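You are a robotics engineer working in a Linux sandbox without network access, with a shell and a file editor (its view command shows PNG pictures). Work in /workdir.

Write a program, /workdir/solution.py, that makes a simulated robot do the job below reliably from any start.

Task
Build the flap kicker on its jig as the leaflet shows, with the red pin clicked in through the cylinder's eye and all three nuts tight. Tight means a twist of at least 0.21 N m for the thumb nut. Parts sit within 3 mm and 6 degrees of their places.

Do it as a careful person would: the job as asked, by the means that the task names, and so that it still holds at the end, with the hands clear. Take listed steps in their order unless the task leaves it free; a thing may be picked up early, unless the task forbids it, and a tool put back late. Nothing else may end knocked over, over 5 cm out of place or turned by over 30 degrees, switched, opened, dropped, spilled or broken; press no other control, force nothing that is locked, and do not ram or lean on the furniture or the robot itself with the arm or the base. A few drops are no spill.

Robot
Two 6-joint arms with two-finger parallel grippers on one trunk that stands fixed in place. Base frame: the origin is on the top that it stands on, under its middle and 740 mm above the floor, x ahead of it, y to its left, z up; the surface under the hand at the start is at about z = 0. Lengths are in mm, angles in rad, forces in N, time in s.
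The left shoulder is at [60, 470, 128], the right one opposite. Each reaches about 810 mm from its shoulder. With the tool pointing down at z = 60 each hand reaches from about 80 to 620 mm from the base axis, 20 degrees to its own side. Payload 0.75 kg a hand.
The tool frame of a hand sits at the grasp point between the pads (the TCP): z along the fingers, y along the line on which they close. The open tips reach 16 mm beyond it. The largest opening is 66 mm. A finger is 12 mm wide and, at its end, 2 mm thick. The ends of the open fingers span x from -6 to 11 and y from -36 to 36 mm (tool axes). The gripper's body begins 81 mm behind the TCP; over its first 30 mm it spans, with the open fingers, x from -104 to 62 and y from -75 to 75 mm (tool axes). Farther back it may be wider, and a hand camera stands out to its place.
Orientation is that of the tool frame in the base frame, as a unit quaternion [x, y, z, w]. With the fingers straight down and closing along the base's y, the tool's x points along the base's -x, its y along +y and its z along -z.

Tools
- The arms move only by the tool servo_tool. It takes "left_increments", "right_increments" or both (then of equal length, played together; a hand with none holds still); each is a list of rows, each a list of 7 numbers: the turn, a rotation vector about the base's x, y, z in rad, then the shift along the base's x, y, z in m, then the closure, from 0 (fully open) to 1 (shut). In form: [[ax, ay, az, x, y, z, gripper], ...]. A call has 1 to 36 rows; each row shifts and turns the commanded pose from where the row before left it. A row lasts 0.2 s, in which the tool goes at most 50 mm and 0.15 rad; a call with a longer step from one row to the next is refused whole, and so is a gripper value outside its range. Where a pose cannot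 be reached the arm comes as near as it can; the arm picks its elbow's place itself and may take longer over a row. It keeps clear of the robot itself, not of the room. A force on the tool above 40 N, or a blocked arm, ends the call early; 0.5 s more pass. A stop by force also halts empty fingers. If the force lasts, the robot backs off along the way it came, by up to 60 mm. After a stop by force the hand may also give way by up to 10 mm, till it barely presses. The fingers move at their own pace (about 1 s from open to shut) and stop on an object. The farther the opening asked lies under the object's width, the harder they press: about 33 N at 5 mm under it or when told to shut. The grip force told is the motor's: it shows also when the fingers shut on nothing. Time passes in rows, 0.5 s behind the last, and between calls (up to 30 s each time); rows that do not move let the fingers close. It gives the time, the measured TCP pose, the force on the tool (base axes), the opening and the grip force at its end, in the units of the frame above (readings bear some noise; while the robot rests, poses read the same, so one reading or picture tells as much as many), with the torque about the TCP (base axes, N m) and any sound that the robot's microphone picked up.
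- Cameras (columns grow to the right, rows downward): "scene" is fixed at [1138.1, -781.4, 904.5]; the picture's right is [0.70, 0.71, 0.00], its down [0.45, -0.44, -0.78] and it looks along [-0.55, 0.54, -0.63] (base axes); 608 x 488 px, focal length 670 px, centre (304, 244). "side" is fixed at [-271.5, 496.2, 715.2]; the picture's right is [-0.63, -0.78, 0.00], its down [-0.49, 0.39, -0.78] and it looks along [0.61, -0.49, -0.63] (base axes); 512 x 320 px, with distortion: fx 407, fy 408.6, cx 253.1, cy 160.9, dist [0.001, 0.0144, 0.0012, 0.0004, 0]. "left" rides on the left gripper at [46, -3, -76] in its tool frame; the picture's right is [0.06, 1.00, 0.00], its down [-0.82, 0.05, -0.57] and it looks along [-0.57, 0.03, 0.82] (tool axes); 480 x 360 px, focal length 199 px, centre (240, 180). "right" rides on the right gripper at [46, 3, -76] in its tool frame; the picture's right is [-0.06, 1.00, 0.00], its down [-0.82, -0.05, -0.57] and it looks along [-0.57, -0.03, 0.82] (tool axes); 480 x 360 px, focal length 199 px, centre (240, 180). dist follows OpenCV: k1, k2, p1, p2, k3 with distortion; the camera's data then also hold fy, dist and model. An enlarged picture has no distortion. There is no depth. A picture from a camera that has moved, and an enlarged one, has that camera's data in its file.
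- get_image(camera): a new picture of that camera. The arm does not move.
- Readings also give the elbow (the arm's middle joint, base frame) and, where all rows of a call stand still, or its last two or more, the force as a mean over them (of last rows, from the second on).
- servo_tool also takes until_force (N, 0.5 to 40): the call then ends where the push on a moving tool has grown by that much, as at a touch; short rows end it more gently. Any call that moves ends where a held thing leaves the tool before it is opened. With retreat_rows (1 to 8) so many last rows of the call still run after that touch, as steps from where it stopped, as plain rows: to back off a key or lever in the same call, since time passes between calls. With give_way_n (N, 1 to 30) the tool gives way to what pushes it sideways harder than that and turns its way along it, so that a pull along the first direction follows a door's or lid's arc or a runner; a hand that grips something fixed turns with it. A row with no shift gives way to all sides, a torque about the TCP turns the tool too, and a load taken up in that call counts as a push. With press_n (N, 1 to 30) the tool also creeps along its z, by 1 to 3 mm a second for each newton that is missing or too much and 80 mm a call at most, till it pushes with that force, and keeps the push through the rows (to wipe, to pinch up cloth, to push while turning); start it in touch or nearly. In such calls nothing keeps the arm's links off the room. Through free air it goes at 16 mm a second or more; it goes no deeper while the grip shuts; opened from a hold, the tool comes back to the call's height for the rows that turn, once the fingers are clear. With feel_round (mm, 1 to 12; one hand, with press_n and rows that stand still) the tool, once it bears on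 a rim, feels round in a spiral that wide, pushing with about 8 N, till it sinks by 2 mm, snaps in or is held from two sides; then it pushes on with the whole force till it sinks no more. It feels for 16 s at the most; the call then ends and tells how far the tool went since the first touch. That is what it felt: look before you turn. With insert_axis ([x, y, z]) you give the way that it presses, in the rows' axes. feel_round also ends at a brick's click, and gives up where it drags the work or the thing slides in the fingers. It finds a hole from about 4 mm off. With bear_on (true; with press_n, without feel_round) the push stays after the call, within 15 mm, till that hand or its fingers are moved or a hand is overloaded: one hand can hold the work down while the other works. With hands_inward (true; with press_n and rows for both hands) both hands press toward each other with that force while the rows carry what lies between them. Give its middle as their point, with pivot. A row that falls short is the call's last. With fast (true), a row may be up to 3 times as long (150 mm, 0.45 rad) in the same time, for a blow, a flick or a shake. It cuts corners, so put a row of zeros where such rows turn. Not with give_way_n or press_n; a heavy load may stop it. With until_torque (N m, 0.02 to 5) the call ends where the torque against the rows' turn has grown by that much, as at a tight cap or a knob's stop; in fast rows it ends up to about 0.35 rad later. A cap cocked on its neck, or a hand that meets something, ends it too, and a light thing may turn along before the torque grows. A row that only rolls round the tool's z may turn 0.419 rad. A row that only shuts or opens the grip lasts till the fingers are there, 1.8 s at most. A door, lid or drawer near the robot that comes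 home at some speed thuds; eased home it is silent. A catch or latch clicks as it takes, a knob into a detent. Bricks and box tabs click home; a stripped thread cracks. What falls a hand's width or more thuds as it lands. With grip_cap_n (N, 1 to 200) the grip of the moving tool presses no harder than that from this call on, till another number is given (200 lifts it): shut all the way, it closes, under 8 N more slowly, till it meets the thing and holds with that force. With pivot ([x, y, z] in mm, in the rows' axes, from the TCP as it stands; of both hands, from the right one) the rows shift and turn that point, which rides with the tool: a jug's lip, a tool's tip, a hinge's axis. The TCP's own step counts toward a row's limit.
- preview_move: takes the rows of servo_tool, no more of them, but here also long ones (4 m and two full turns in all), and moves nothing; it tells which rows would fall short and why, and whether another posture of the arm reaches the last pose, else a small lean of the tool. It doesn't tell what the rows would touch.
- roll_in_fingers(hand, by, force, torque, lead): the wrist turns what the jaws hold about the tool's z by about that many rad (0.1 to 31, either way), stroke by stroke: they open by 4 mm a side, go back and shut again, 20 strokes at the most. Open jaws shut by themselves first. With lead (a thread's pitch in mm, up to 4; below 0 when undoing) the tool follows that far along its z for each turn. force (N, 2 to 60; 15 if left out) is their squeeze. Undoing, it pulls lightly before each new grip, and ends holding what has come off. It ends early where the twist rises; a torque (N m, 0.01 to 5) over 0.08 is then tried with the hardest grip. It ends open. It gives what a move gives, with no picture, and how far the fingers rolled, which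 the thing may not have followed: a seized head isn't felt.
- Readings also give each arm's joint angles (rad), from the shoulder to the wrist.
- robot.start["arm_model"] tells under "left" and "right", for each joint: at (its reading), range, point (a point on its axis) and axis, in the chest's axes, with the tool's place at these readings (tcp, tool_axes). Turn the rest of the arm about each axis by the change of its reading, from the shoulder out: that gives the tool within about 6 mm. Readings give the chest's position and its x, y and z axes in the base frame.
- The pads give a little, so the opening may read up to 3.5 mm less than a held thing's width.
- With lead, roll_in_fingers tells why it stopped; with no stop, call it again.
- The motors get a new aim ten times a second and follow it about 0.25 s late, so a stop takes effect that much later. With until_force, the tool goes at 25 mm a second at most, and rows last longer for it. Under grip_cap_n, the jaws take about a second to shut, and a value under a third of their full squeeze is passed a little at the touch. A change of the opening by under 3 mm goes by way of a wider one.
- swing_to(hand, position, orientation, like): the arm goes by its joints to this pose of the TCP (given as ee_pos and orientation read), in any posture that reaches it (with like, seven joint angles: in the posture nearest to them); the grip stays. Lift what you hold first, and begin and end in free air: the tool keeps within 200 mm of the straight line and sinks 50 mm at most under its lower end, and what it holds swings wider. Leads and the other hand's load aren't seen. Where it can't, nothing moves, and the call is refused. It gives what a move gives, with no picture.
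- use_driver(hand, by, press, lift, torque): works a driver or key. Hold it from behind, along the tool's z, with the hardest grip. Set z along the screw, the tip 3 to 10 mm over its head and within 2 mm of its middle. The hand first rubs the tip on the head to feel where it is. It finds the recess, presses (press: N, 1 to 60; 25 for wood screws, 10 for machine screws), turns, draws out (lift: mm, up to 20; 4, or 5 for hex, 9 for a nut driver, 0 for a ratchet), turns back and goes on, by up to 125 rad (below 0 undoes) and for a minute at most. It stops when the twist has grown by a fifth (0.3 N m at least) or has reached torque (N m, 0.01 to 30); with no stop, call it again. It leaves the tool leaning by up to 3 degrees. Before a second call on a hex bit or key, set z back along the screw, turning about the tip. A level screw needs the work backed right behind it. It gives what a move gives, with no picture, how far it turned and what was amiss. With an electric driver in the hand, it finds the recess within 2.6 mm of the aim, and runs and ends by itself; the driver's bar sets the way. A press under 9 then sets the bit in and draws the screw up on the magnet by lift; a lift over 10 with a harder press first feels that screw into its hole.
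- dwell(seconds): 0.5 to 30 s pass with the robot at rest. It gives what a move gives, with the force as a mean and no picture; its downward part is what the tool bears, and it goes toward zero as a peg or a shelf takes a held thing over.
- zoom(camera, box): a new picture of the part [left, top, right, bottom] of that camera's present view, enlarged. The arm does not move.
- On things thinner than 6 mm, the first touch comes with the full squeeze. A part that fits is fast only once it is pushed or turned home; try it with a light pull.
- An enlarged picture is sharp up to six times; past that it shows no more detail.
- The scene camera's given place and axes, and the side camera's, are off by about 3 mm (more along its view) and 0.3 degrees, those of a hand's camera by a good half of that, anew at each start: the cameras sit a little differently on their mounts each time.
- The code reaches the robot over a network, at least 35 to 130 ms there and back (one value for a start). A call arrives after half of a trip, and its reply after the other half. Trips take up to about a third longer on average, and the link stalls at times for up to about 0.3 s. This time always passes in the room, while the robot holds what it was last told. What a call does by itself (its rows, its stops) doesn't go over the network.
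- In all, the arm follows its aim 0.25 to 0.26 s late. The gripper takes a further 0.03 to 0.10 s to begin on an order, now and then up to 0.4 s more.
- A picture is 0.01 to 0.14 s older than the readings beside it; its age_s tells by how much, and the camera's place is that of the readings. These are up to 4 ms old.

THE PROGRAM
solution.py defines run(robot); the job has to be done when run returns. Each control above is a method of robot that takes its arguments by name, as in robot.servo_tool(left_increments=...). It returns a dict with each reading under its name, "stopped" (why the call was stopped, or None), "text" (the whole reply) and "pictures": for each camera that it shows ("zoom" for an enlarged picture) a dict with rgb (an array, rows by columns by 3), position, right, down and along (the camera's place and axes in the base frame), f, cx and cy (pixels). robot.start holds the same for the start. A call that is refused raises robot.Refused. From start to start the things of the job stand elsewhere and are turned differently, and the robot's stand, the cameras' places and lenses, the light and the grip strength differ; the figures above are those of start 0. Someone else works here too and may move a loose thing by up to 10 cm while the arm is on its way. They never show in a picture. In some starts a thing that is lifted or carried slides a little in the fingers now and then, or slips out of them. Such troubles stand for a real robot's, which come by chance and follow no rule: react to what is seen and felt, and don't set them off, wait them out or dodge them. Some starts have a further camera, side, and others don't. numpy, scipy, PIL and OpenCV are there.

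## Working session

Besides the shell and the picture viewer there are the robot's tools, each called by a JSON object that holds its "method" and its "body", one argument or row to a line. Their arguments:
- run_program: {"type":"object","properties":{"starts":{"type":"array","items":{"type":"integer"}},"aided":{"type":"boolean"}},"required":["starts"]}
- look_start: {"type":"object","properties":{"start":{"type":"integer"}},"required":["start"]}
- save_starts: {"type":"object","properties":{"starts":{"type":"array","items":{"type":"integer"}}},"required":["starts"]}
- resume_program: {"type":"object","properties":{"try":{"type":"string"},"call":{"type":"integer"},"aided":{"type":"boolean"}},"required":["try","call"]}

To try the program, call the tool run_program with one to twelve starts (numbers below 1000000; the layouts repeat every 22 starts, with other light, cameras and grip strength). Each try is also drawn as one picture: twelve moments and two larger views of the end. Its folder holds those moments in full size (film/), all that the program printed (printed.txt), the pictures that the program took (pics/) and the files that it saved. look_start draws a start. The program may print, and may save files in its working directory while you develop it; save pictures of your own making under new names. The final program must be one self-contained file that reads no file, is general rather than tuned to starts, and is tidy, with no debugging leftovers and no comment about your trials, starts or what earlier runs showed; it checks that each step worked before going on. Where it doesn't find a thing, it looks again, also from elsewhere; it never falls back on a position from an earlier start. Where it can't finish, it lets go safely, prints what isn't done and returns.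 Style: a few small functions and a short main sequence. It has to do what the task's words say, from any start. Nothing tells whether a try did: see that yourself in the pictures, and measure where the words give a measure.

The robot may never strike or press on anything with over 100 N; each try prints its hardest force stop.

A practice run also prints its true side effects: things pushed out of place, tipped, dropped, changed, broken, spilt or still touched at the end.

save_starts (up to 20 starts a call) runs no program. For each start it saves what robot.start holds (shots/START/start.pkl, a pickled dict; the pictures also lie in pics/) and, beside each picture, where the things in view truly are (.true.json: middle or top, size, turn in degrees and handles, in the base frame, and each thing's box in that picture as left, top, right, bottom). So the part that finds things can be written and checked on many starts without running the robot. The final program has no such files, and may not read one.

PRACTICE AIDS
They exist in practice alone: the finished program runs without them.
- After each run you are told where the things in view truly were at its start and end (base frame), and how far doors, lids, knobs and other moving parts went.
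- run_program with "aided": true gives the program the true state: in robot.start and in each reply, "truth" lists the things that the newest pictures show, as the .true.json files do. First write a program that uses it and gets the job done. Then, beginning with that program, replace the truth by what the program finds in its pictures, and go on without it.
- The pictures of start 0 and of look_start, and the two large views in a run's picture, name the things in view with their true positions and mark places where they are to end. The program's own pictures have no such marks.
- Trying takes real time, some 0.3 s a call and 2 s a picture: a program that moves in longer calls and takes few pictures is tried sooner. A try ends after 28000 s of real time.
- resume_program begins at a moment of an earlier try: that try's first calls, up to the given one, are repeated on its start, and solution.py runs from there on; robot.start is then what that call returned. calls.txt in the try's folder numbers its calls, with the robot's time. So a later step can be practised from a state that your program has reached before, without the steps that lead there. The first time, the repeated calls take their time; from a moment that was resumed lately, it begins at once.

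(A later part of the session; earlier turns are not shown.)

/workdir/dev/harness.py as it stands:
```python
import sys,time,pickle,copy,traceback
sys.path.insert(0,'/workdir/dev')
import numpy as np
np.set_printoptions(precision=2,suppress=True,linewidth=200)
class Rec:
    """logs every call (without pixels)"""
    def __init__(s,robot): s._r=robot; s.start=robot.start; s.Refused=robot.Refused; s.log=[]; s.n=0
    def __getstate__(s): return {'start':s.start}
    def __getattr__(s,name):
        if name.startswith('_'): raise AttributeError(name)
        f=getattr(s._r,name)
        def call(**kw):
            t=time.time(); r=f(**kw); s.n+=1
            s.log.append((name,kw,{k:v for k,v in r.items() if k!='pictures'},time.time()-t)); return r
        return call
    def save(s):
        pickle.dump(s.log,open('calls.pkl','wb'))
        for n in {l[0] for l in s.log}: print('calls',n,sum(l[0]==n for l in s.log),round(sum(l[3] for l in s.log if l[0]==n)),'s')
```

View /tmp/a.png

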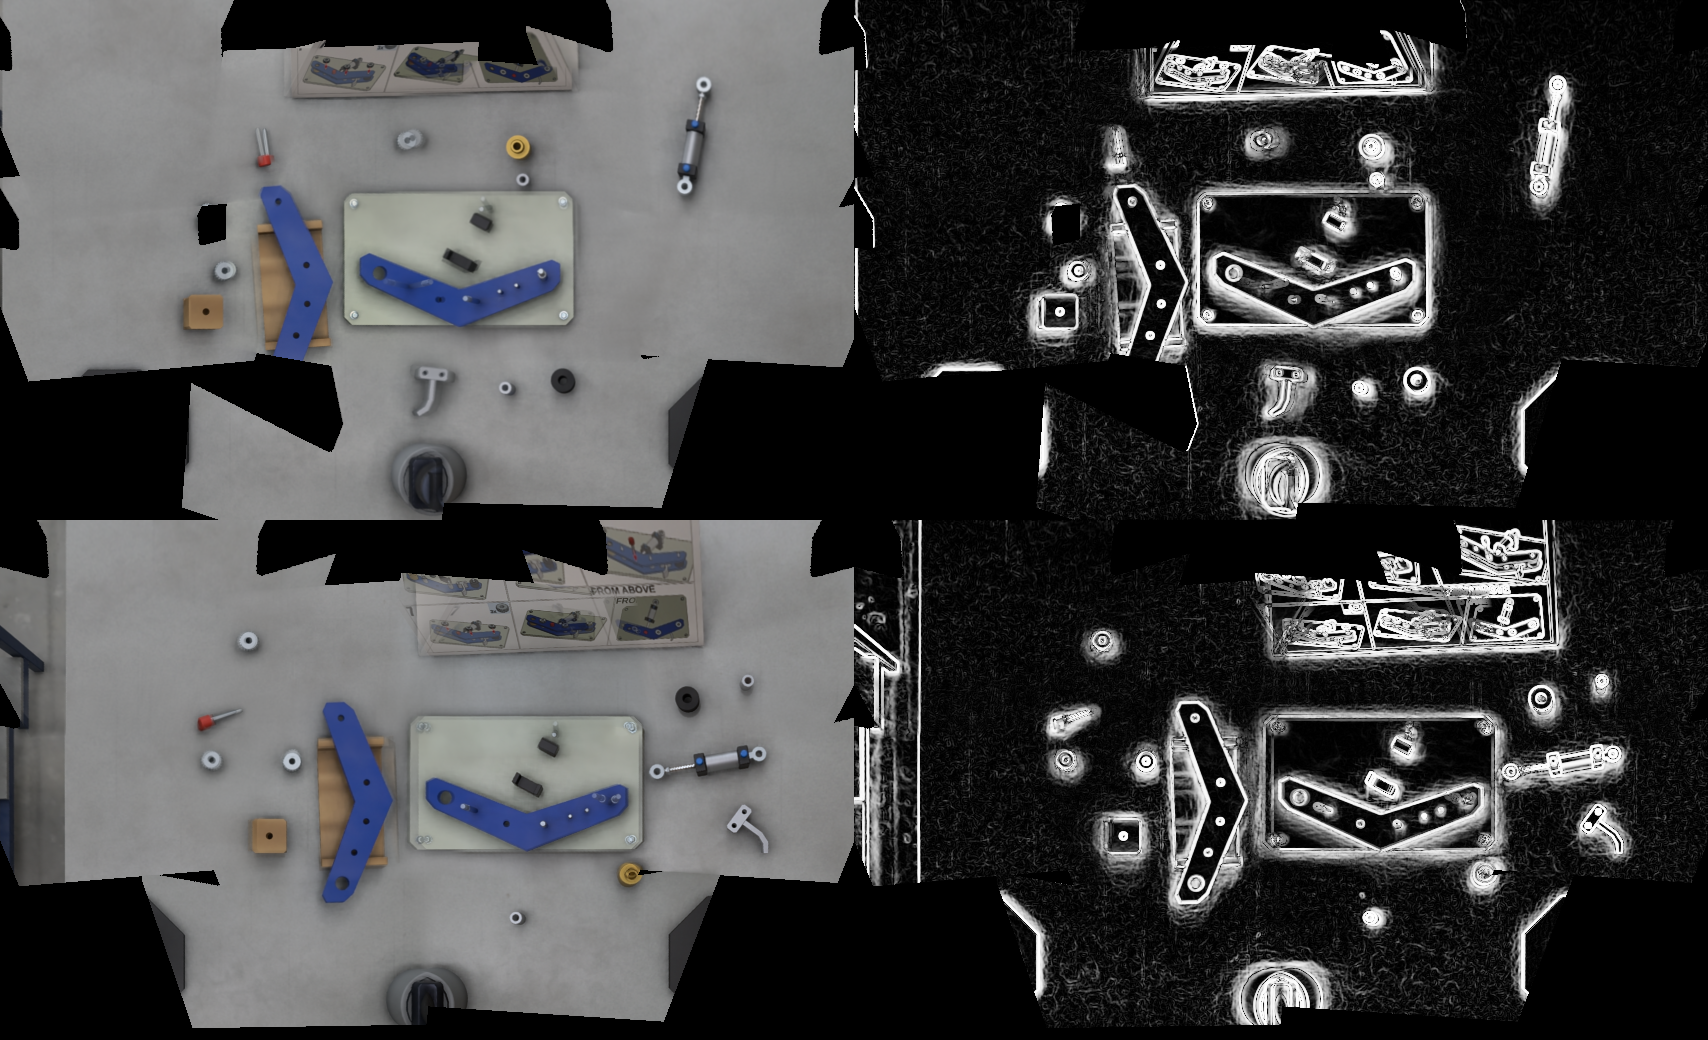

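```bash
cd /workdir; ls; ls src dev runs; wc -l src/*.py; cat dev/build.sh; cat solution.py
```

```text
dev
pics
runs
shots
solution.py
src
start0
dev:
__pycache__
ba.py
ba_init.py
ba_out.pkl
ba_pts.py
ba_run.py
build.sh
cal0.pkl
calib_d.py
geo.py
harness.py
jigs.pkl
jigsearch_g.py
kin.py
leaflet_mosaic.png
lib0.py
load.py
main.py
meas.py
meas2.py
meas3.py
mont.py
truth.py
v0.py

runs:
002_start0
003_start0
004_start0
005_start0
006_start0
007_start0
008_start0
009_start0
010_start0
011_start0
011_start1
011_start18
011_start3

src:
10_geometry.py
20_shapes.py
30_arm.py
40_vision.py
50_plan.py
60_calib.py
70_world.py
  139 src/10_geometry.py
  144 src/20_shapes.py
  125 src/30_arm.py
  201 src/40_vision.py
  110 src/50_plan.py
   69 src/60_calib.py
   42 src/70_world.py
  830 total
#!/bin/bash
cd /workdir; cat src/*.py > dev/main.py
import sys; sys.path.insert(0,'/workdir/dev')
from harness import *
import main
from main import *
def run(robot):
    robot=Rec(robot); t0=time.time()
    pics=[]; snap0=main.snap
    def snap(*a,**k):
        p=snap0(*a,**k); pics.append(p); return p
    main.snap=snap
    adj=main.adjust
    def adjust(arm,s):
        m=adj(arm,s); print(arm.name,m,to_vector(arm.base)*[57,57,57,1,1,1],arm.offsets*57.3,to_vector(inv(arm.first_mount)@arm.mount)*[57,57,57,1,1,1]); return m
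    main.adjust=adjust
    try:
        arms=[Arm(robot,'right'),Arm(robot,'left')]
        room=Room([(unseen_shape(),shift()),(robot_shape(),arms[0].base)])
        for a in arms: find_mount(a)
        park(arms[1],room); sv=[]
        for a in arms:
            a.base=arms[0].base
            calibrate(a,room); sv+=survey(a,room); park(a,room)
    except Exception: traceback.print_exc(file=sys.stdout)
    for p in pics: p.tone=None; p.rgb=p.rgb.astype(np.float16)
    pickle.dump((arms,pics,sv),open('survey.pkl','wb')); robot.save(); print('real',time.time()-t0,'cpu',time.process_time())
```

```bash
cd /workdir; cat src/0*.py src/10*.py src/20*.py 2>/dev/null
```

```text
"""Builds the flap kicker on its jig with two arms and their hand cameras.

Lengths are in mm, angles in rad. Poses are 4 x 4 matrices in the jig's frame: its origin lies on
the table under the knee of the lower plate, x points away from the robot and z up.
"""
import itertools

import cv2
import numpy as np
from numpy.linalg import inv, norm
from scipy.optimize import least_squares
from scipy.spatial import ConvexHull
from scipy.spatial.transform import Rotation

X, Y, Z = range(3)
DEGREE = np.pi / 180


class Trouble(Exception):
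    """A step has not worked."""


# ---------------------------------------------------------------- geometry

def shift(x=0, y=0, z=0):
    T = np.eye(4)
    T[:3, 3] = x, y, z
    return T


def turn(axis, angle):
    """A turn about one axis, or a stack of them for an array of angles."""
    T = np.tile(np.eye(4), np.shape(angle) + (1, 1))
    i, j = (axis + 1) % 3, (axis + 2) % 3
    T[..., i, i] = T[..., j, j] = np.cos(angle)
    T[..., j, i], T[..., i, j] = np.sin(angle), -np.sin(angle)
    return T


def to_vector(T):
    return np.r_[Rotation.from_matrix(T[:3, :3]).as_rotvec(), T[:3, 3]]


def to_pose(vector):
    T = shift(*vector[3:])
    T[:3, :3] = Rotation.from_rotvec(vector[:3]).as_matrix()
    return T


def carry(T, points):
    """The points moved by a pose, or by each of a stack of poses."""
    moved = np.atleast_2d(points) @ np.swapaxes(T[..., :3, :3], -1, -2) + T[..., None, :3, 3]
    return moved[..., 0, :] if np.ndim(points) == 1 else moved


def circle(radius, count=16):
    angles = (np.arange(count) + 0.5) * 2 * np.pi / count
    return radius * np.c_[np.cos(angles), np.sin(angles)]


def rectangle(x0, x1, y0, y1, chamfer=0):
    c = chamfer
    if not c:
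        return np.array([(x0, y0), (x1, y0), (x1, y1), (x0, y1)], float)
    return np.array([(x0 + c, y0), (x1 - c, y0), (x1, y0 + c), (x1, y1 - c),
                     (x1 - c, y1), (x0 + c, y1), (x0, y1 - c), (x0, y0 + c)], float)


def at_height(xy, z):
    return np.c_[xy, np.full(len(xy), z)]


def segment(a, b, pitch):
    """Points along a line, each followed by the line's direction."""
    a, b = np.array(a, float), np.array(b, float)
    count = max(2, int(norm(b - a) / pitch))
    share = (np.arange(count)[:, None] + 0.5) / count
    return np.c_[a + share * (b - a), np.tile((b - a) / norm(b - a), (count, 1))]


class Shape:
    """A rigid thing: its sharp edges, its round sides, its convex solids and its coloured spots."""

    def __init__(self, pitch=1.5):
        self.pitch, self.edges = pitch, np.zeros((0, 6))
        self.barrels, self.solids, self.planes, self.spots = [], [], [], []

    def line(self, a, b):
        self.edges = np.r_[self.edges, segment(a, b, self.pitch)]

    def outline(self, corners, z, frame=shift()):
        corners = carry(frame, at_height(corners, z))
        for a, b in zip(corners, np.roll(corners, -1, 0)):
            self.line(a, b)

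    def rim(self, radius, z, frame=shift()):
        unit = circle(1, max(12, int(2 * np.pi * radius / self.pitch)))
        tangents = at_height(unit[:, ::-1] * [-1, 1], 0) @ frame[:3, :3].T
        self.edges = np.r_[self.edges, np.c_[carry(frame, at_height(radius * unit, z)), tangents]]

    def hull(self, points):
        self.solids.append(np.array(points, float))
        self.planes.append(np.unique(ConvexHull(points).equations.round(6), axis=0))

    def prism(self, corners, z0, z1, frame=shift()):
        self.hull(carry(frame, np.r_[at_height(corners, z0), at_height(corners, z1)]))

    def barrel(self, radius, z0, z1, frame=shift()):
        self.barrels.append((radius, z0, z1, frame))
        self.prism(circle(radius), z0, z1, frame)

    def paint(self, colour, xy, z, frame=shift()):
        self.spots.append((colour, carry(frame, at_height(xy, z))))

    def hides(self, points, eye, margin=-0.4):
        """Which of the points the solids hide from the eye."""
        hidden = np.zeros(len(points), bool)
        for planes in self.planes:
            gap = points @ planes[:, :3].T + planes[:, 3] - margin
            slope = (eye - points) @ planes[:, :3].T + 1e-9
            enters = np.where(slope < 0, -gap / slope, 0).max(1)
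            hidden |= enters < np.where(slope > 0, -gap / slope, 1).min(1)
        return hidden

    def seen_from(self, eye):
        """The edges and outlines that show from the eye."""
        edges = [self.edges]
        for radius, z0, z1, frame in self.barrels:
            x, y, _ = carry(inv(frame), eye)
            spread = np.arccos(radius / max(radius, np.hypot(x, y)))
            for side in turn(Z, np.arctan2(y, x) + np.array([spread, -spread])):
                edges.append(segment(*carry(frame @ side, [(radius, 0, z0), (radius, 0, z1)]), self.pitch))
        edges = np.vstack(edges)
        return edges[~self.hides(edges[:, :3], eye)]

    def corners(self):
        return np.vstack(self.solids)


# ---------------------------------------------------------------- the things of the job

LEFT_LEG = [(28, 0), (82, 138), (76, 150), (50, 150), (36, 138), (-28, 0)]
RIGHT_LEG = [(-28, 0), (26, -138), (40, -150), (66, -150), (72, -138), (28, 0)]
BIG_HOLE, PIN_HOLE, POST = shift(52, 122), shift(12.7, 30.1), shift(147.7, -40.5)
STUDS = [shift(32.3, 76.1), shift(10, -28), shift(45.3, -126)]
DOWELS = [shift(23, -63.9), shift(31.5, -87.9)]
RAM_AXIS = PIN_HOLE @ turn(Z, np.arctan2(*(POST - PIN_HOLE)[[Y, X], 3]))
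LOWER_TOP, UPPER_TOP, STUD_TOP = 30, 64, 79.2


def add_plate(shape, z):
    for height in (z, z + 8):
        shape.outline(LEFT_LEG + RIGHT_LEG[1:-1], height)
    for leg in (LEFT_LEG, RIGHT_LEG):
        shape.prism(leg, z, z + 8)
    along = np.linspace(-135, 135, 28)
    for across in (-14, 14):
        shape.paint("blue", np.c_[across + abs(along) * np.where(along > 0, 0.43, 0.355), along], z + 8)
    shape.pitch = 2
    shape.rim(10.5, z + 8, BIG_HOLE)
    shape.rim(4.5, z + 8, PIN_HOLE)


def jig_shape():
    shape = Shape(4)
    base = rectangle(-25, 175, -170, 170, 12)
    shape.outline(base, 12)
    shape.prism(base, 0, 12)
    add_plate(shape, LOWER_TOP - 8)
    pegs = [(stud, 4, STUD_TOP) for stud in STUDS] + [(dowel, 3, 45.7) for dowel in DOWELS] + [(POST, 4, 52)]
    for frame, radius, top in pegs:
        shape.barrel(radius, 12, top - 1, frame)
        shape.rim(radius - 1, top, frame)
    shape.barrel(6, LOWER_TOP, 55, STUDS[2])
    shape.prism(rectangle(59, 73, -15, 15), 12, 29, RAM_AXIS)
    shape.prism(rectangle(116, 132, -13, 13), 12, 29, RAM_AXIS)
    for side in (1, -1):
        shape.prism(rectangle(59, 73, 15 * side, 21 * side), 12, 38, RAM_AXIS)
    return shape


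def plate_shape():
    shape = Shape(4)
    add_plate(shape, 0)
    for stud in STUDS:
        shape.rim(4.5, 8, stud)
    return shape


def tube_shape(radius, bore, height, colour):
    shape = Shape()
    shape.barrel(radius, 0.6, height - 0.6)
    shape.rim(radius - 0.55, height)
    shape.rim(bore + 0.35, height - 0.3)
    shape.rim(radius, 0.6)
    shape.paint(colour, circle((radius + bore) / 2), height)
    return shape


def bush_shape():
    shape = Shape()
    shape.barrel(17, 7, 33)
    shape.barrel(10, 0, 38.4)
    for radius, z in ((17, 7), (17, 33), (10, 38.4), (8.6, 40), (5.9, 40)):
        shape.rim(radius, z)
    shape.paint("gold", circle(14), 33)
    return shape


def nut_shape():
    shape = Shape()
    shape.prism(circle(13), 5, 17)
    shape.prism(circle(14.7), 5, 15.5)
    shape.prism(circle(8), 0, 5)
    shape.rim(12.85, 17)
    shape.rim(4.6, 16.7)
    shape.paint("grey", circle(9), 17)
    return shape


def finger_shape():
    """The origin lies between the two holes; the blade points along -y."""
    shape = Shape()
    block = rectangle(-21.7, 21.7, -8.76, 8.76, 2.9)
    blade = np.array([(-3.87, -8.76), (-3.87, -39.1), (-8.65, -50.9), (-19.5, -60.1),
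                      (-15.75, -65.5), (-2, -55.5), (3.87, -39.3), (3.87, -8.76)])
    shape.outline(block, 25)
    shape.prism(block, 0, 25)
    for a, b in zip(blade, blade[1:]):
        shape.line([*a, 25], [*b, 25])
    for k in range(3):
        shape.prism(blade[[k, k + 1, 6 - k, 7 - k]], 0, 25)
    for x in (-12.7, 12.7):
        shape.rim(3.6, 25, shift(x))
    shape.paint("grey", np.c_[np.zeros(8), np.linspace(4, -36, 8)], 25)
    return shape


def cylinder_shape():
    """The origin lies under the rod's eye; the rear eye lies along +x."""
    shape = Shape(2)
    for eye in (shift(), shift(152.5)):
        shape.barrel(11, 8, 20, eye)
        shape.rim(11, 20, eye)
        shape.rim(5, 19.6, eye)
    for block in (shift(64), shift(129)):
        shape.prism(rectangle(-8, 8, -14, 14), 0, 28, block)
        shape.outline(rectangle(-7.8, 7.8, -13.7, 13.7), 27.5, block)
        shape.barrel(5, 28, 34.5, block)
        shape.rim(4.9, 34.5, block)
        shape.paint("blue", circle(2, 8), 35, block)
        shape.paint("dark", rectangle(-4, 4, -10, 10), 28, block)
    lengthwise = shift(z=14) @ turn(Y, np.pi / 2)
    shape.barrel(13, 72, 121, lengthwise)
    shape.barrel(4, 20, 56, lengthwise)
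    return shape


def pin_shape():
    """The origin lies under the head; the shaft points along -z."""
    shape = Shape()
    shape.barrel(9, 0.5, 15)
    shape.rim(8.7, 0)
    shape.rim(8.4, 15.8)
    shape.barrel(4, -39, 0)
    shape.rim(2.2, -45.8)
    shape.prism(circle(2.2), -46, -39)
    for z in (4, 8, 12):
        shape.paint("red", circle(9), z)
    shape.paint("red", circle(5), 16)
    return shape


def block_shape():
    shape = Shape(2)
    top = rectangle(-24.5, 24.5, -24.5, 24.5, 4)
    shape.outline(top, 34)
    shape.rim(4.7, 34)
    shape.prism(top, 0, 34)
    shape.paint("gold", circle(18), 34)
    return shape
```

```bash
cd /workdir; cat src/30*.py src/40*.py
```

```text
# ---------------------------------------------------------------- arms

SHOULDER, UPPER_ARM, FOREARM, WRIST = (60, 470, 127.9), (59.55, 0, 300), 300, 199.7
LOWEST = np.array([-2.4, -1.2, 0.42, -1.9, 0.3, -2.95])
HIGHEST = np.array([2.4, 1.18, 2.75, 1.9, 2.12, 2.95])
FRICTION = np.array([3.2, 8, 10.5, 4, 4, 5]) / 1000  # how far each joint trails its motor's aim
FULL_OPENING = 66
DOWN = turn(Y, np.pi)


def links(q, side):
    """The frames of the elbow, the wrist and the tool at these joint angles."""
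    q = np.moveaxis(q, -1, 0)
    shoulder = shift(*np.multiply(SHOULDER, (1, side, 1))) @ turn(Z, -side * q[0]) @ turn(Y, q[1])
    elbow = shoulder @ shift(*UPPER_ARM) @ turn(Y, q[2])
    wrist = elbow @ shift(z=FOREARM) @ turn(Z, -side * q[3]) @ turn(Y, q[4])
    return elbow, wrist, wrist @ shift(z=WRIST) @ turn(Z, -side * q[5])


def joints_for(T, side):
    """The joint angles for tool poses. Out of reach, the elbow is stretched past its limit."""
    x, y, z = np.moveaxis(T[..., :3, 3] - WRIST * T[..., :3, 2] - np.multiply(SHOULDER, (1, side, 1)), -1, 0)
    upper, crook = norm(UPPER_ARM), np.arctan2(UPPER_ARM[X], UPPER_ARM[Z])
    bend = np.arccos(np.clip((x * x + y * y + z * z - upper ** 2 - FOREARM ** 2) / (2 * upper * FOREARM), -1, 0.98))
    waist = np.arctan2(y, x)
    rise = np.arctan2(np.hypot(x, y), z) - np.arctan2(FOREARM * np.sin(bend), upper + FOREARM * np.cos(bend))
    M = turn(Y, -rise - bend) @ turn(Z, -waist) @ T
    return np.stack([-side * waist, rise - crook, bend + crook, -side * np.arctan2(M[..., 1, 2], M[..., 0, 2]),
                     np.arccos(np.clip(M[..., 2, 2], -1, 1)), -side * np.arctan2(M[..., 2, 1], -M[..., 2, 0])], -1)


def finger_corners(opening, side):
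    """The lower and the upper solid of one gripper finger, in the tool's frame."""
    tip = at_height(rectangle(-1.65, 8.4, 0.3, 1.6), 16.4)
    middle = at_height(rectangle(-18, 18, 4.6, 21), -28)
    root = at_height(rectangle(-28, 26, 6, 36), -48)
    top = at_height(rectangle(-28, 26, 6, 40), -80)
    place = lambda *rings: (np.vstack(rings) + (0, opening / 2, 0)) * (1, side, 1)
    return place(tip, middle), place(middle, root, top)


def gripper_shape(opening):
    """The fingers, with the edges that the hand's own camera sees against the table."""
    shape = Shape(1.5)
    for side in (1, -1):
        for solid in finger_corners(opening, side):
            shape.hull(solid)
        a, b, c, d, e = (np.array([(8.37, 0.3, 16.39), (-1.65, 0.3, 16.39), (-17.75, 4.69, -30),
                                   (8.37, 1.62, 16.39), (16.6, 19.85, -25)]) + (0, opening / 2, 0)) * (1, side, 1)
        for line in ((a, b), (b, c), (d, e)):
            shape.line(*line)
    return shape


class Arm:
    """One arm: what it has learned about its own errors, where it is, and how it moves."""

    def __init__(self, robot, name):
        self.robot, self.name, self.side = robot, name, 1 if name == "left" else -1
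        self.base, self.offsets = shift(-250), np.zeros(6)
        self.read(robot.start)
        self.aim, self.heading, self.closure = self.q.copy(), np.zeros(6), 0.0
        self.mount = inv(self.tool()) @ self.base @ camera_place(robot.start["pictures"][name])
        self.sightings = []

    def read(self, reply):
        tool = links(np.delete(reply[self.name + "_joint angles"], 2), self.side)[-1]
        tool[:3, 3] = reply[self.name + "_ee_pos"]
        self.q, self.opening = joints_for(tool, self.side), reply[self.name + "_gripper_width"]
        self.reply = reply

    def tool(self, q=None):
        return self.base @ links((self.q if q is None else q) + self.offsets, self.side)[-1]

    def joints(self, tool):
        return joints_for(inv(self.base) @ tool, self.side) - self.offsets

    def send(self, aims, **options):
        """Leads the motors' aim through these joint angles."""
        for first in range(0, len(aims), 36):
            poses = links(np.vstack([self.aim, aims[first:first + 36]]), self.side)[-1]
            rows = [[*to_vector(b @ inv(a))[:3], *(b - a)[:3, 3] / 1000, self.closure] for a, b in zip(poses, poses[1:])]
            reply = self.robot.servo_tool(**{self.name + "_increments": np.array(rows).tolist()}, **options)
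            self.read(reply)
            self.aim = aims[first:first + 36][-1]
            if reply["stopped"]:
                self.aim, self.heading = self.q.copy(), np.zeros(6)
                raise Trouble(f"the {self.name} arm was stopped: {reply['stopped']}")

    def follow(self, path):
        """Passes through joint angles. Where a joint turns back, its aim jumps over the friction."""
        aims, aim = [], self.aim
        for step in np.diff(np.vstack([self.q, path]), axis=0):
            heading = np.where(abs(step) > 2e-4, np.sign(step), self.heading)
            aim = aim + step + (heading - self.heading) * FRICTION
            self.heading = heading
            aims.append(aim)
        self.send(aims + [aim])

    def go(self, *vias):
        """Moves along straight lines in joint space, easing in and out."""
        knots = np.vstack([self.q, *vias])
        dense = np.vstack([np.linspace(a, b, 20) for a, b in zip(knots, knots[1:])])
        tools = self.tool(dense)
        effort = np.maximum(norm(np.diff(tools[:, :3, 3], axis=0), axis=1) / 40,
                            norm(np.diff(tools[:, :3, :3], axis=0), axis=(1, 2)) / 0.16)
        done = np.r_[0, np.cumsum(effort + 1e-9)]
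        pace = np.ones(int(done[-1]) + 4)
        pace[:2], pace[-2:] = (0.3, 0.7), (0.5, 0.2)
        self.follow(np.stack([np.interp(np.cumsum(pace) / pace.sum() * done[-1], done, q) for q in dense.T], 1))

    def settle(self, tool, within=0.0012, tries=8):
        """Nudges the joints until their readings match a pose close by."""
        wanted = self.joints(tool)
        for _ in range(tries):
            off = abs(wanted - self.q) > within
            if not off.any():
                return
            self.follow([np.where(off, wanted, self.q)])

    def grip(self, opening):
        self.closure = float(np.clip(1 - opening / FULL_OPENING, 0, 1))
        self.send([self.aim] * 3)


# ---------------------------------------------------------------- vision

VIEW_SIZE = np.array([480, 360])


def camera_place(shot):
    T = shift(*shot["position"])
    T[:3, :3] = Rotation.from_matrix(np.transpose([shot["right"], shot["down"], shot["along"]])).as_matrix()
    return T


def sample(image, pixels):
    pixels = np.clip(pixels - 0.5, -9, 9999).astype(np.float32)
    return cv2.remap(image, pixels[..., 0], pixels[..., 1], cv2.INTER_LINEAR, borderMode=cv2.BORDER_REPLICATE)


class Picture:
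    """A picture from a hand camera, with the camera's place and what may block its view."""

    def __init__(self, arm, shot):
        self.arm, self.q, self.gripper = arm, arm.q, gripper_shape(arm.opening)
        self.f, self.centre = shot["f"], np.array([shot["cx"], shot["cy"]])
        self.size = np.array(shot["rgb"].shape[1::-1])
        self.rgb = cv2.GaussianBlur(shot["rgb"].astype(np.float32), (0, 0), 0.7)
        self.tone = 16 * np.sqrt(self.rgb)

    @property
    def tool(self):
        return self.arm.tool(self.q)

    @property
    def place(self):
        return self.tool @ self.arm.mount

    def project(self, points):
        """The pixels and depths of points."""
        seen = carry(inv(self.place), points)
        return self.centre + self.f * seen[..., :2] / np.maximum(seen[..., 2:], 1), seen[..., 2]

    def shows(self, points, blockers):
        pixels, depth = self.project(points)
        shown = np.all((pixels > 3) & (pixels < self.size - 3), -1) & (depth > 20)
        for shape, T in blockers:
            back = inv(T)
            shown[shown] = ~shape.hides(carry(back, points[shown]), carry(back, self.place[:3, 3]), 0.5)
        return shown


def snap(arm, points=None, margin=0.0):
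    """A picture from the hand's camera, enlarged to these points and a margin around them."""
    if points is None:
        return Picture(arm, arm.robot.get_image(camera=arm.name)["pictures"][arm.name])
    lens = arm.robot.start["pictures"][arm.name]
    seen = carry(inv(arm.tool() @ arm.mount), points)
    scale = lens["f"] / np.maximum(seen[:, 2:], 20)
    pixels = seen[:, :2] * scale + (lens["cx"], lens["cy"])
    low, high = (np.clip(p, 0, VIEW_SIZE) for p in ((pixels - margin * scale).min(0), (pixels + margin * scale).max(0)))
    size = np.ceil(np.clip(((high - low) / VIEW_SIZE).max(), 1 / 6, 0.99) * 120) * VIEW_SIZE / 120
    corner = np.clip((low + high - size) / 2, 0, VIEW_SIZE - size).round()
    box = [int(v) for v in (*corner, *corner + size)]
    return Picture(arm, arm.robot.zoom(camera=arm.name, box=box)["pictures"]["zoom"])


def find_edges(picture, pixels, normals, reach):
    """How far along each normal the clearest edge within reach lies, and how strong it is."""
    steps = np.arange(-np.ceil(reach) - 1, np.ceil(reach) + 1.1, 0.5)
    lines = pixels[:, None] + steps[:, None] * normals[:, None]
    along = (normals[:, ::-1] * [1, -1])[:, None]
    profile = sum(sample(picture.tone, lines + k * along) for k in (-1.2, 0, 1.2)) / 3
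    slope = norm(profile[:, 2:] - profile[:, :-2], axis=-1) / np.sqrt(3)
    a, b, c, steps = slope[:, :-2], slope[:, 1:-1], slope[:, 2:], steps[2:-2]
    peaks = b * ((b >= a) & (b > c))
    best = np.argmax(np.sqrt(peaks) * np.exp(-0.5 * (steps / reach) ** 2), 1)
    a, b, c, peaks = (v[np.arange(len(pixels)), best] for v in (a, b, c, peaks))
    return steps[best] + 0.25 * np.clip((a - c) / np.minimum(a - 2 * b + c, -1e-6), -2, 2), peaks


def fit(shape, T, picture, spread, reaches, blockers=(), about=None):
    """Moves a shape until its edges lie on those in the picture.

    spread tells how far the pose may be off (three turns and three shifts, in the frame about);
    reaches are the distances at which edges are sought, round by round.
    Gives the pose, the share of the edges that were found, and the information gained.
    """
    about = T if about is None else about
    start, total, prior = T, np.zeros(6), np.diag(1 / np.square(spread))
    edges = shape.seen_from(carry(inv(T), picture.place[:3, 3]))
    edges = edges[picture.shows(carry(T, edges[:, :3]), blockers)]
    if len(edges) < 12:
        return T, 0.0, 0 * prior
    for reach in reaches:
        points = carry(T, edges[:, :3])
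        pixels, depth = picture.project(points)
        tangents = picture.project(points + 0.1 * edges[:, 3:] @ T[:3, :3].T)[0] - pixels
        normals = tangents[:, ::-1] * [1, -1] / (norm(tangents, axis=1, keepdims=True) + 1e-9)
        reach = max(1.8, reach * picture.f / np.median(depth))
        gaps, strength = find_edges(picture, pixels, normals, reach)
        pull = np.c_[normals * picture.f, -np.sum(normals * (pixels - picture.centre), 1)] / depth[:, None]
        pull = pull @ picture.place[:3, :3].T @ about[:3, :3]
        J = np.c_[np.cross(carry(inv(about), points), pull), pull]
        trust, step = np.clip(strength / 3 - 0.4, 0, 1), np.zeros(6)
        for _ in range(6):
            miss = (gaps - J @ step) / (reach / 2.5)
            weight = trust / (1 + miss ** 2) ** 2 / reach ** 2
            information = J.T @ (weight[:, None] * J)
            step = np.linalg.solve(information + prior, J.T @ (weight * gaps) - prior @ total)
        total += step
        T = about @ to_pose(total) @ inv(about) @ start
    return T, np.mean(trust * (abs(miss) < 1.8)), information


COLOURS = {
    "blue": lambda r, g, b: b > 1.7 * r + 0.1,
    "red": lambda r, g, b: r > 1.9 * g + 0.1,
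    "gold": lambda r, g, b: (r > 1.5 * b + 0.05) & (r < 1.9 * g),
    "dark": lambda r, g, b: r + g + b < 1.7,
    "grey": lambda r, g, b: (r + g + b > 1.7) & (r < 1.3 * b) & (b < 1.3 * r),
}


def free_view(picture):
    """Weights for the pixels that fade out toward the picture's border and the gripper's fingers."""
    free = np.pad(np.ones(picture.size[::-1] - 2, np.uint8), 1)
    for solid in picture.gripper.solids:
        pixels = picture.project(carry(picture.tool, solid))[0]
        cv2.fillConvexPoly(free, cv2.convexHull(np.clip(pixels, -3e4, 3e4).astype(np.int32)), 0)
    return np.clip((cv2.distanceTransform(free, cv2.DIST_L2, 3) - 4) / 25, 0, 1)


class TopView:
    """Pictures merged into views from straight above, one for each height that is asked for."""
    DIRECTIONS = 12

    def __init__(self, pictures, low, high, cell=1.5):
        self.cell, self.layers = cell, {}
        self.pictures = [(picture, free_view(picture)) for picture in pictures]
        self.xy = np.stack(np.meshgrid(*(np.arange(a, b, cell) for a, b in zip(low, high)), indexing="ij"), -1)

    def layer(self, z):
        """For this height: in percent, where edges of each direction run and where each colour shows."""
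        if z not in self.layers:
            sums = np.zeros(self.xy.shape[:2] + (6,), np.float32)
            for picture, free in self.pictures:
                self.merge(picture, free, z, sums)
            cos, sin, *colour, seen = np.moveaxis(sums / (sums[..., 5:] + 1e-4), -1, 0)
            layer = {name: test(*colour) & (seen > 0.5) for name, test in COLOURS.items()}
            for k, angle in enumerate(np.arange(self.DIRECTIONS) * 2 * np.pi / self.DIRECTIONS):
                layer[k] = cos * np.cos(angle) + sin * np.sin(angle)
            self.layers[z] = {name: (100 * field).astype(np.int8) for name, field in layer.items()}
        return self.layers[z]

    def merge(self, picture, free, z, sums):
        coarse = self.xy[::8, ::8]
        cells = 8 * np.argwhere(sample(free, picture.project(np.insert(coarse, 2, z, -1))[0]) > 0)
        if not len(cells):
            return
        window = tuple(slice(max(0, a - 8), b + 8) for a, b in zip(cells.min(0), cells.max(0)))
        points = np.insert(self.xy[window], 2, z, -1)
        pixels, depth = picture.project(points)
        rays = picture.place[:3, 3] - points
        weight = sample(free, pixels) * (depth > 20) * (rays[..., Z] / norm(rays, axis=-1)) ** 6
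        tone = sample(picture.tone, pixels)
        dx, dy = cv2.Sobel(tone, -1, 0, 1) / 8, cv2.Sobel(tone, -1, 1, 0) / 8
        xx, yy, xy = ((a * b) @ np.full(3, 1 / 3, np.float32) for a, b in ((dx, dx), (dy, dy), (dx, dy)))
        edges = np.dstack([yy - xx, -2 * xy]) / (xx + yy + 6)[..., None]
        colour = (tone / np.percentile(picture.tone[::4, ::4], 65, axis=(0, 1))) ** 2
        sums[window] += np.dstack([edges, colour, np.ones(weight.shape)]) * weight[..., None]

    def agreement(self, names, points):
        """For each place of the view, the mean of these layers at these points around it."""
        total = np.zeros(self.xy.shape[:2], np.int16)
        h, w = total.shape
        for name, (i, j), z in zip(names, (points[:, :2] / self.cell).round().astype(int), points[:, Z]):
            total[max(0, -i):h - max(0, i), max(0, -j):w - max(0, j)] += \
                self.layer(3 * round(z / 3))[name][max(0, i):h - max(0, -i), max(0, j):w - max(0, -j)]
        return total / np.float32(100 * max(1, len(points)))

    def search(self, shape, rest, yaws, count=1, allowed=True):
        """The likeliest poses, with scores, of a shape that rests so and is turned by one of the yaws."""
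        eye = carry(inv(rest), (0, 0, 1e4))
        edges = shape.seen_from(eye)
        edges = edges[~shape.hides(edges[:, :3] + eye * 1.5e-4, eye, 0.7)]
        edges = edges[::len(edges) // 200 + 1]
        colours = [colour for colour, points in shape.spots for _ in points[~shape.hides(points, eye)]]
        spots = np.vstack([points[~shape.hides(points, eye)] for _, points in shape.spots])
        poses = turn(Z, np.array(yaws) * DEGREE) @ rest
        best, which = np.full(self.xy.shape[:2], -1.0), np.zeros(self.xy.shape[:2], int)
        for k, T in enumerate(poses):
            x, y, _ = (edges[:, 3:] @ T[:3, :3].T).T
            directions = (np.arctan2(y, x) / np.pi * self.DIRECTIONS).round().astype(int) % self.DIRECTIONS
            score = self.agreement(directions, carry(T, edges[:, :3])) + 0.5 * self.agreement(colours, carry(T, spots))
            which[score > best] = k
            best = np.maximum(best, score)
        best, found = np.where(allowed, best, -1), []
        for _ in range(count):
            cell = np.unravel_index(best.argmax(), best.shape)
            found.append((best[cell], shift(*self.xy[cell]) @ poses[which[cell]]))
            best[norm(self.xy - self.xy[cell], axis=-1) < 15] = -1
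        return found
```

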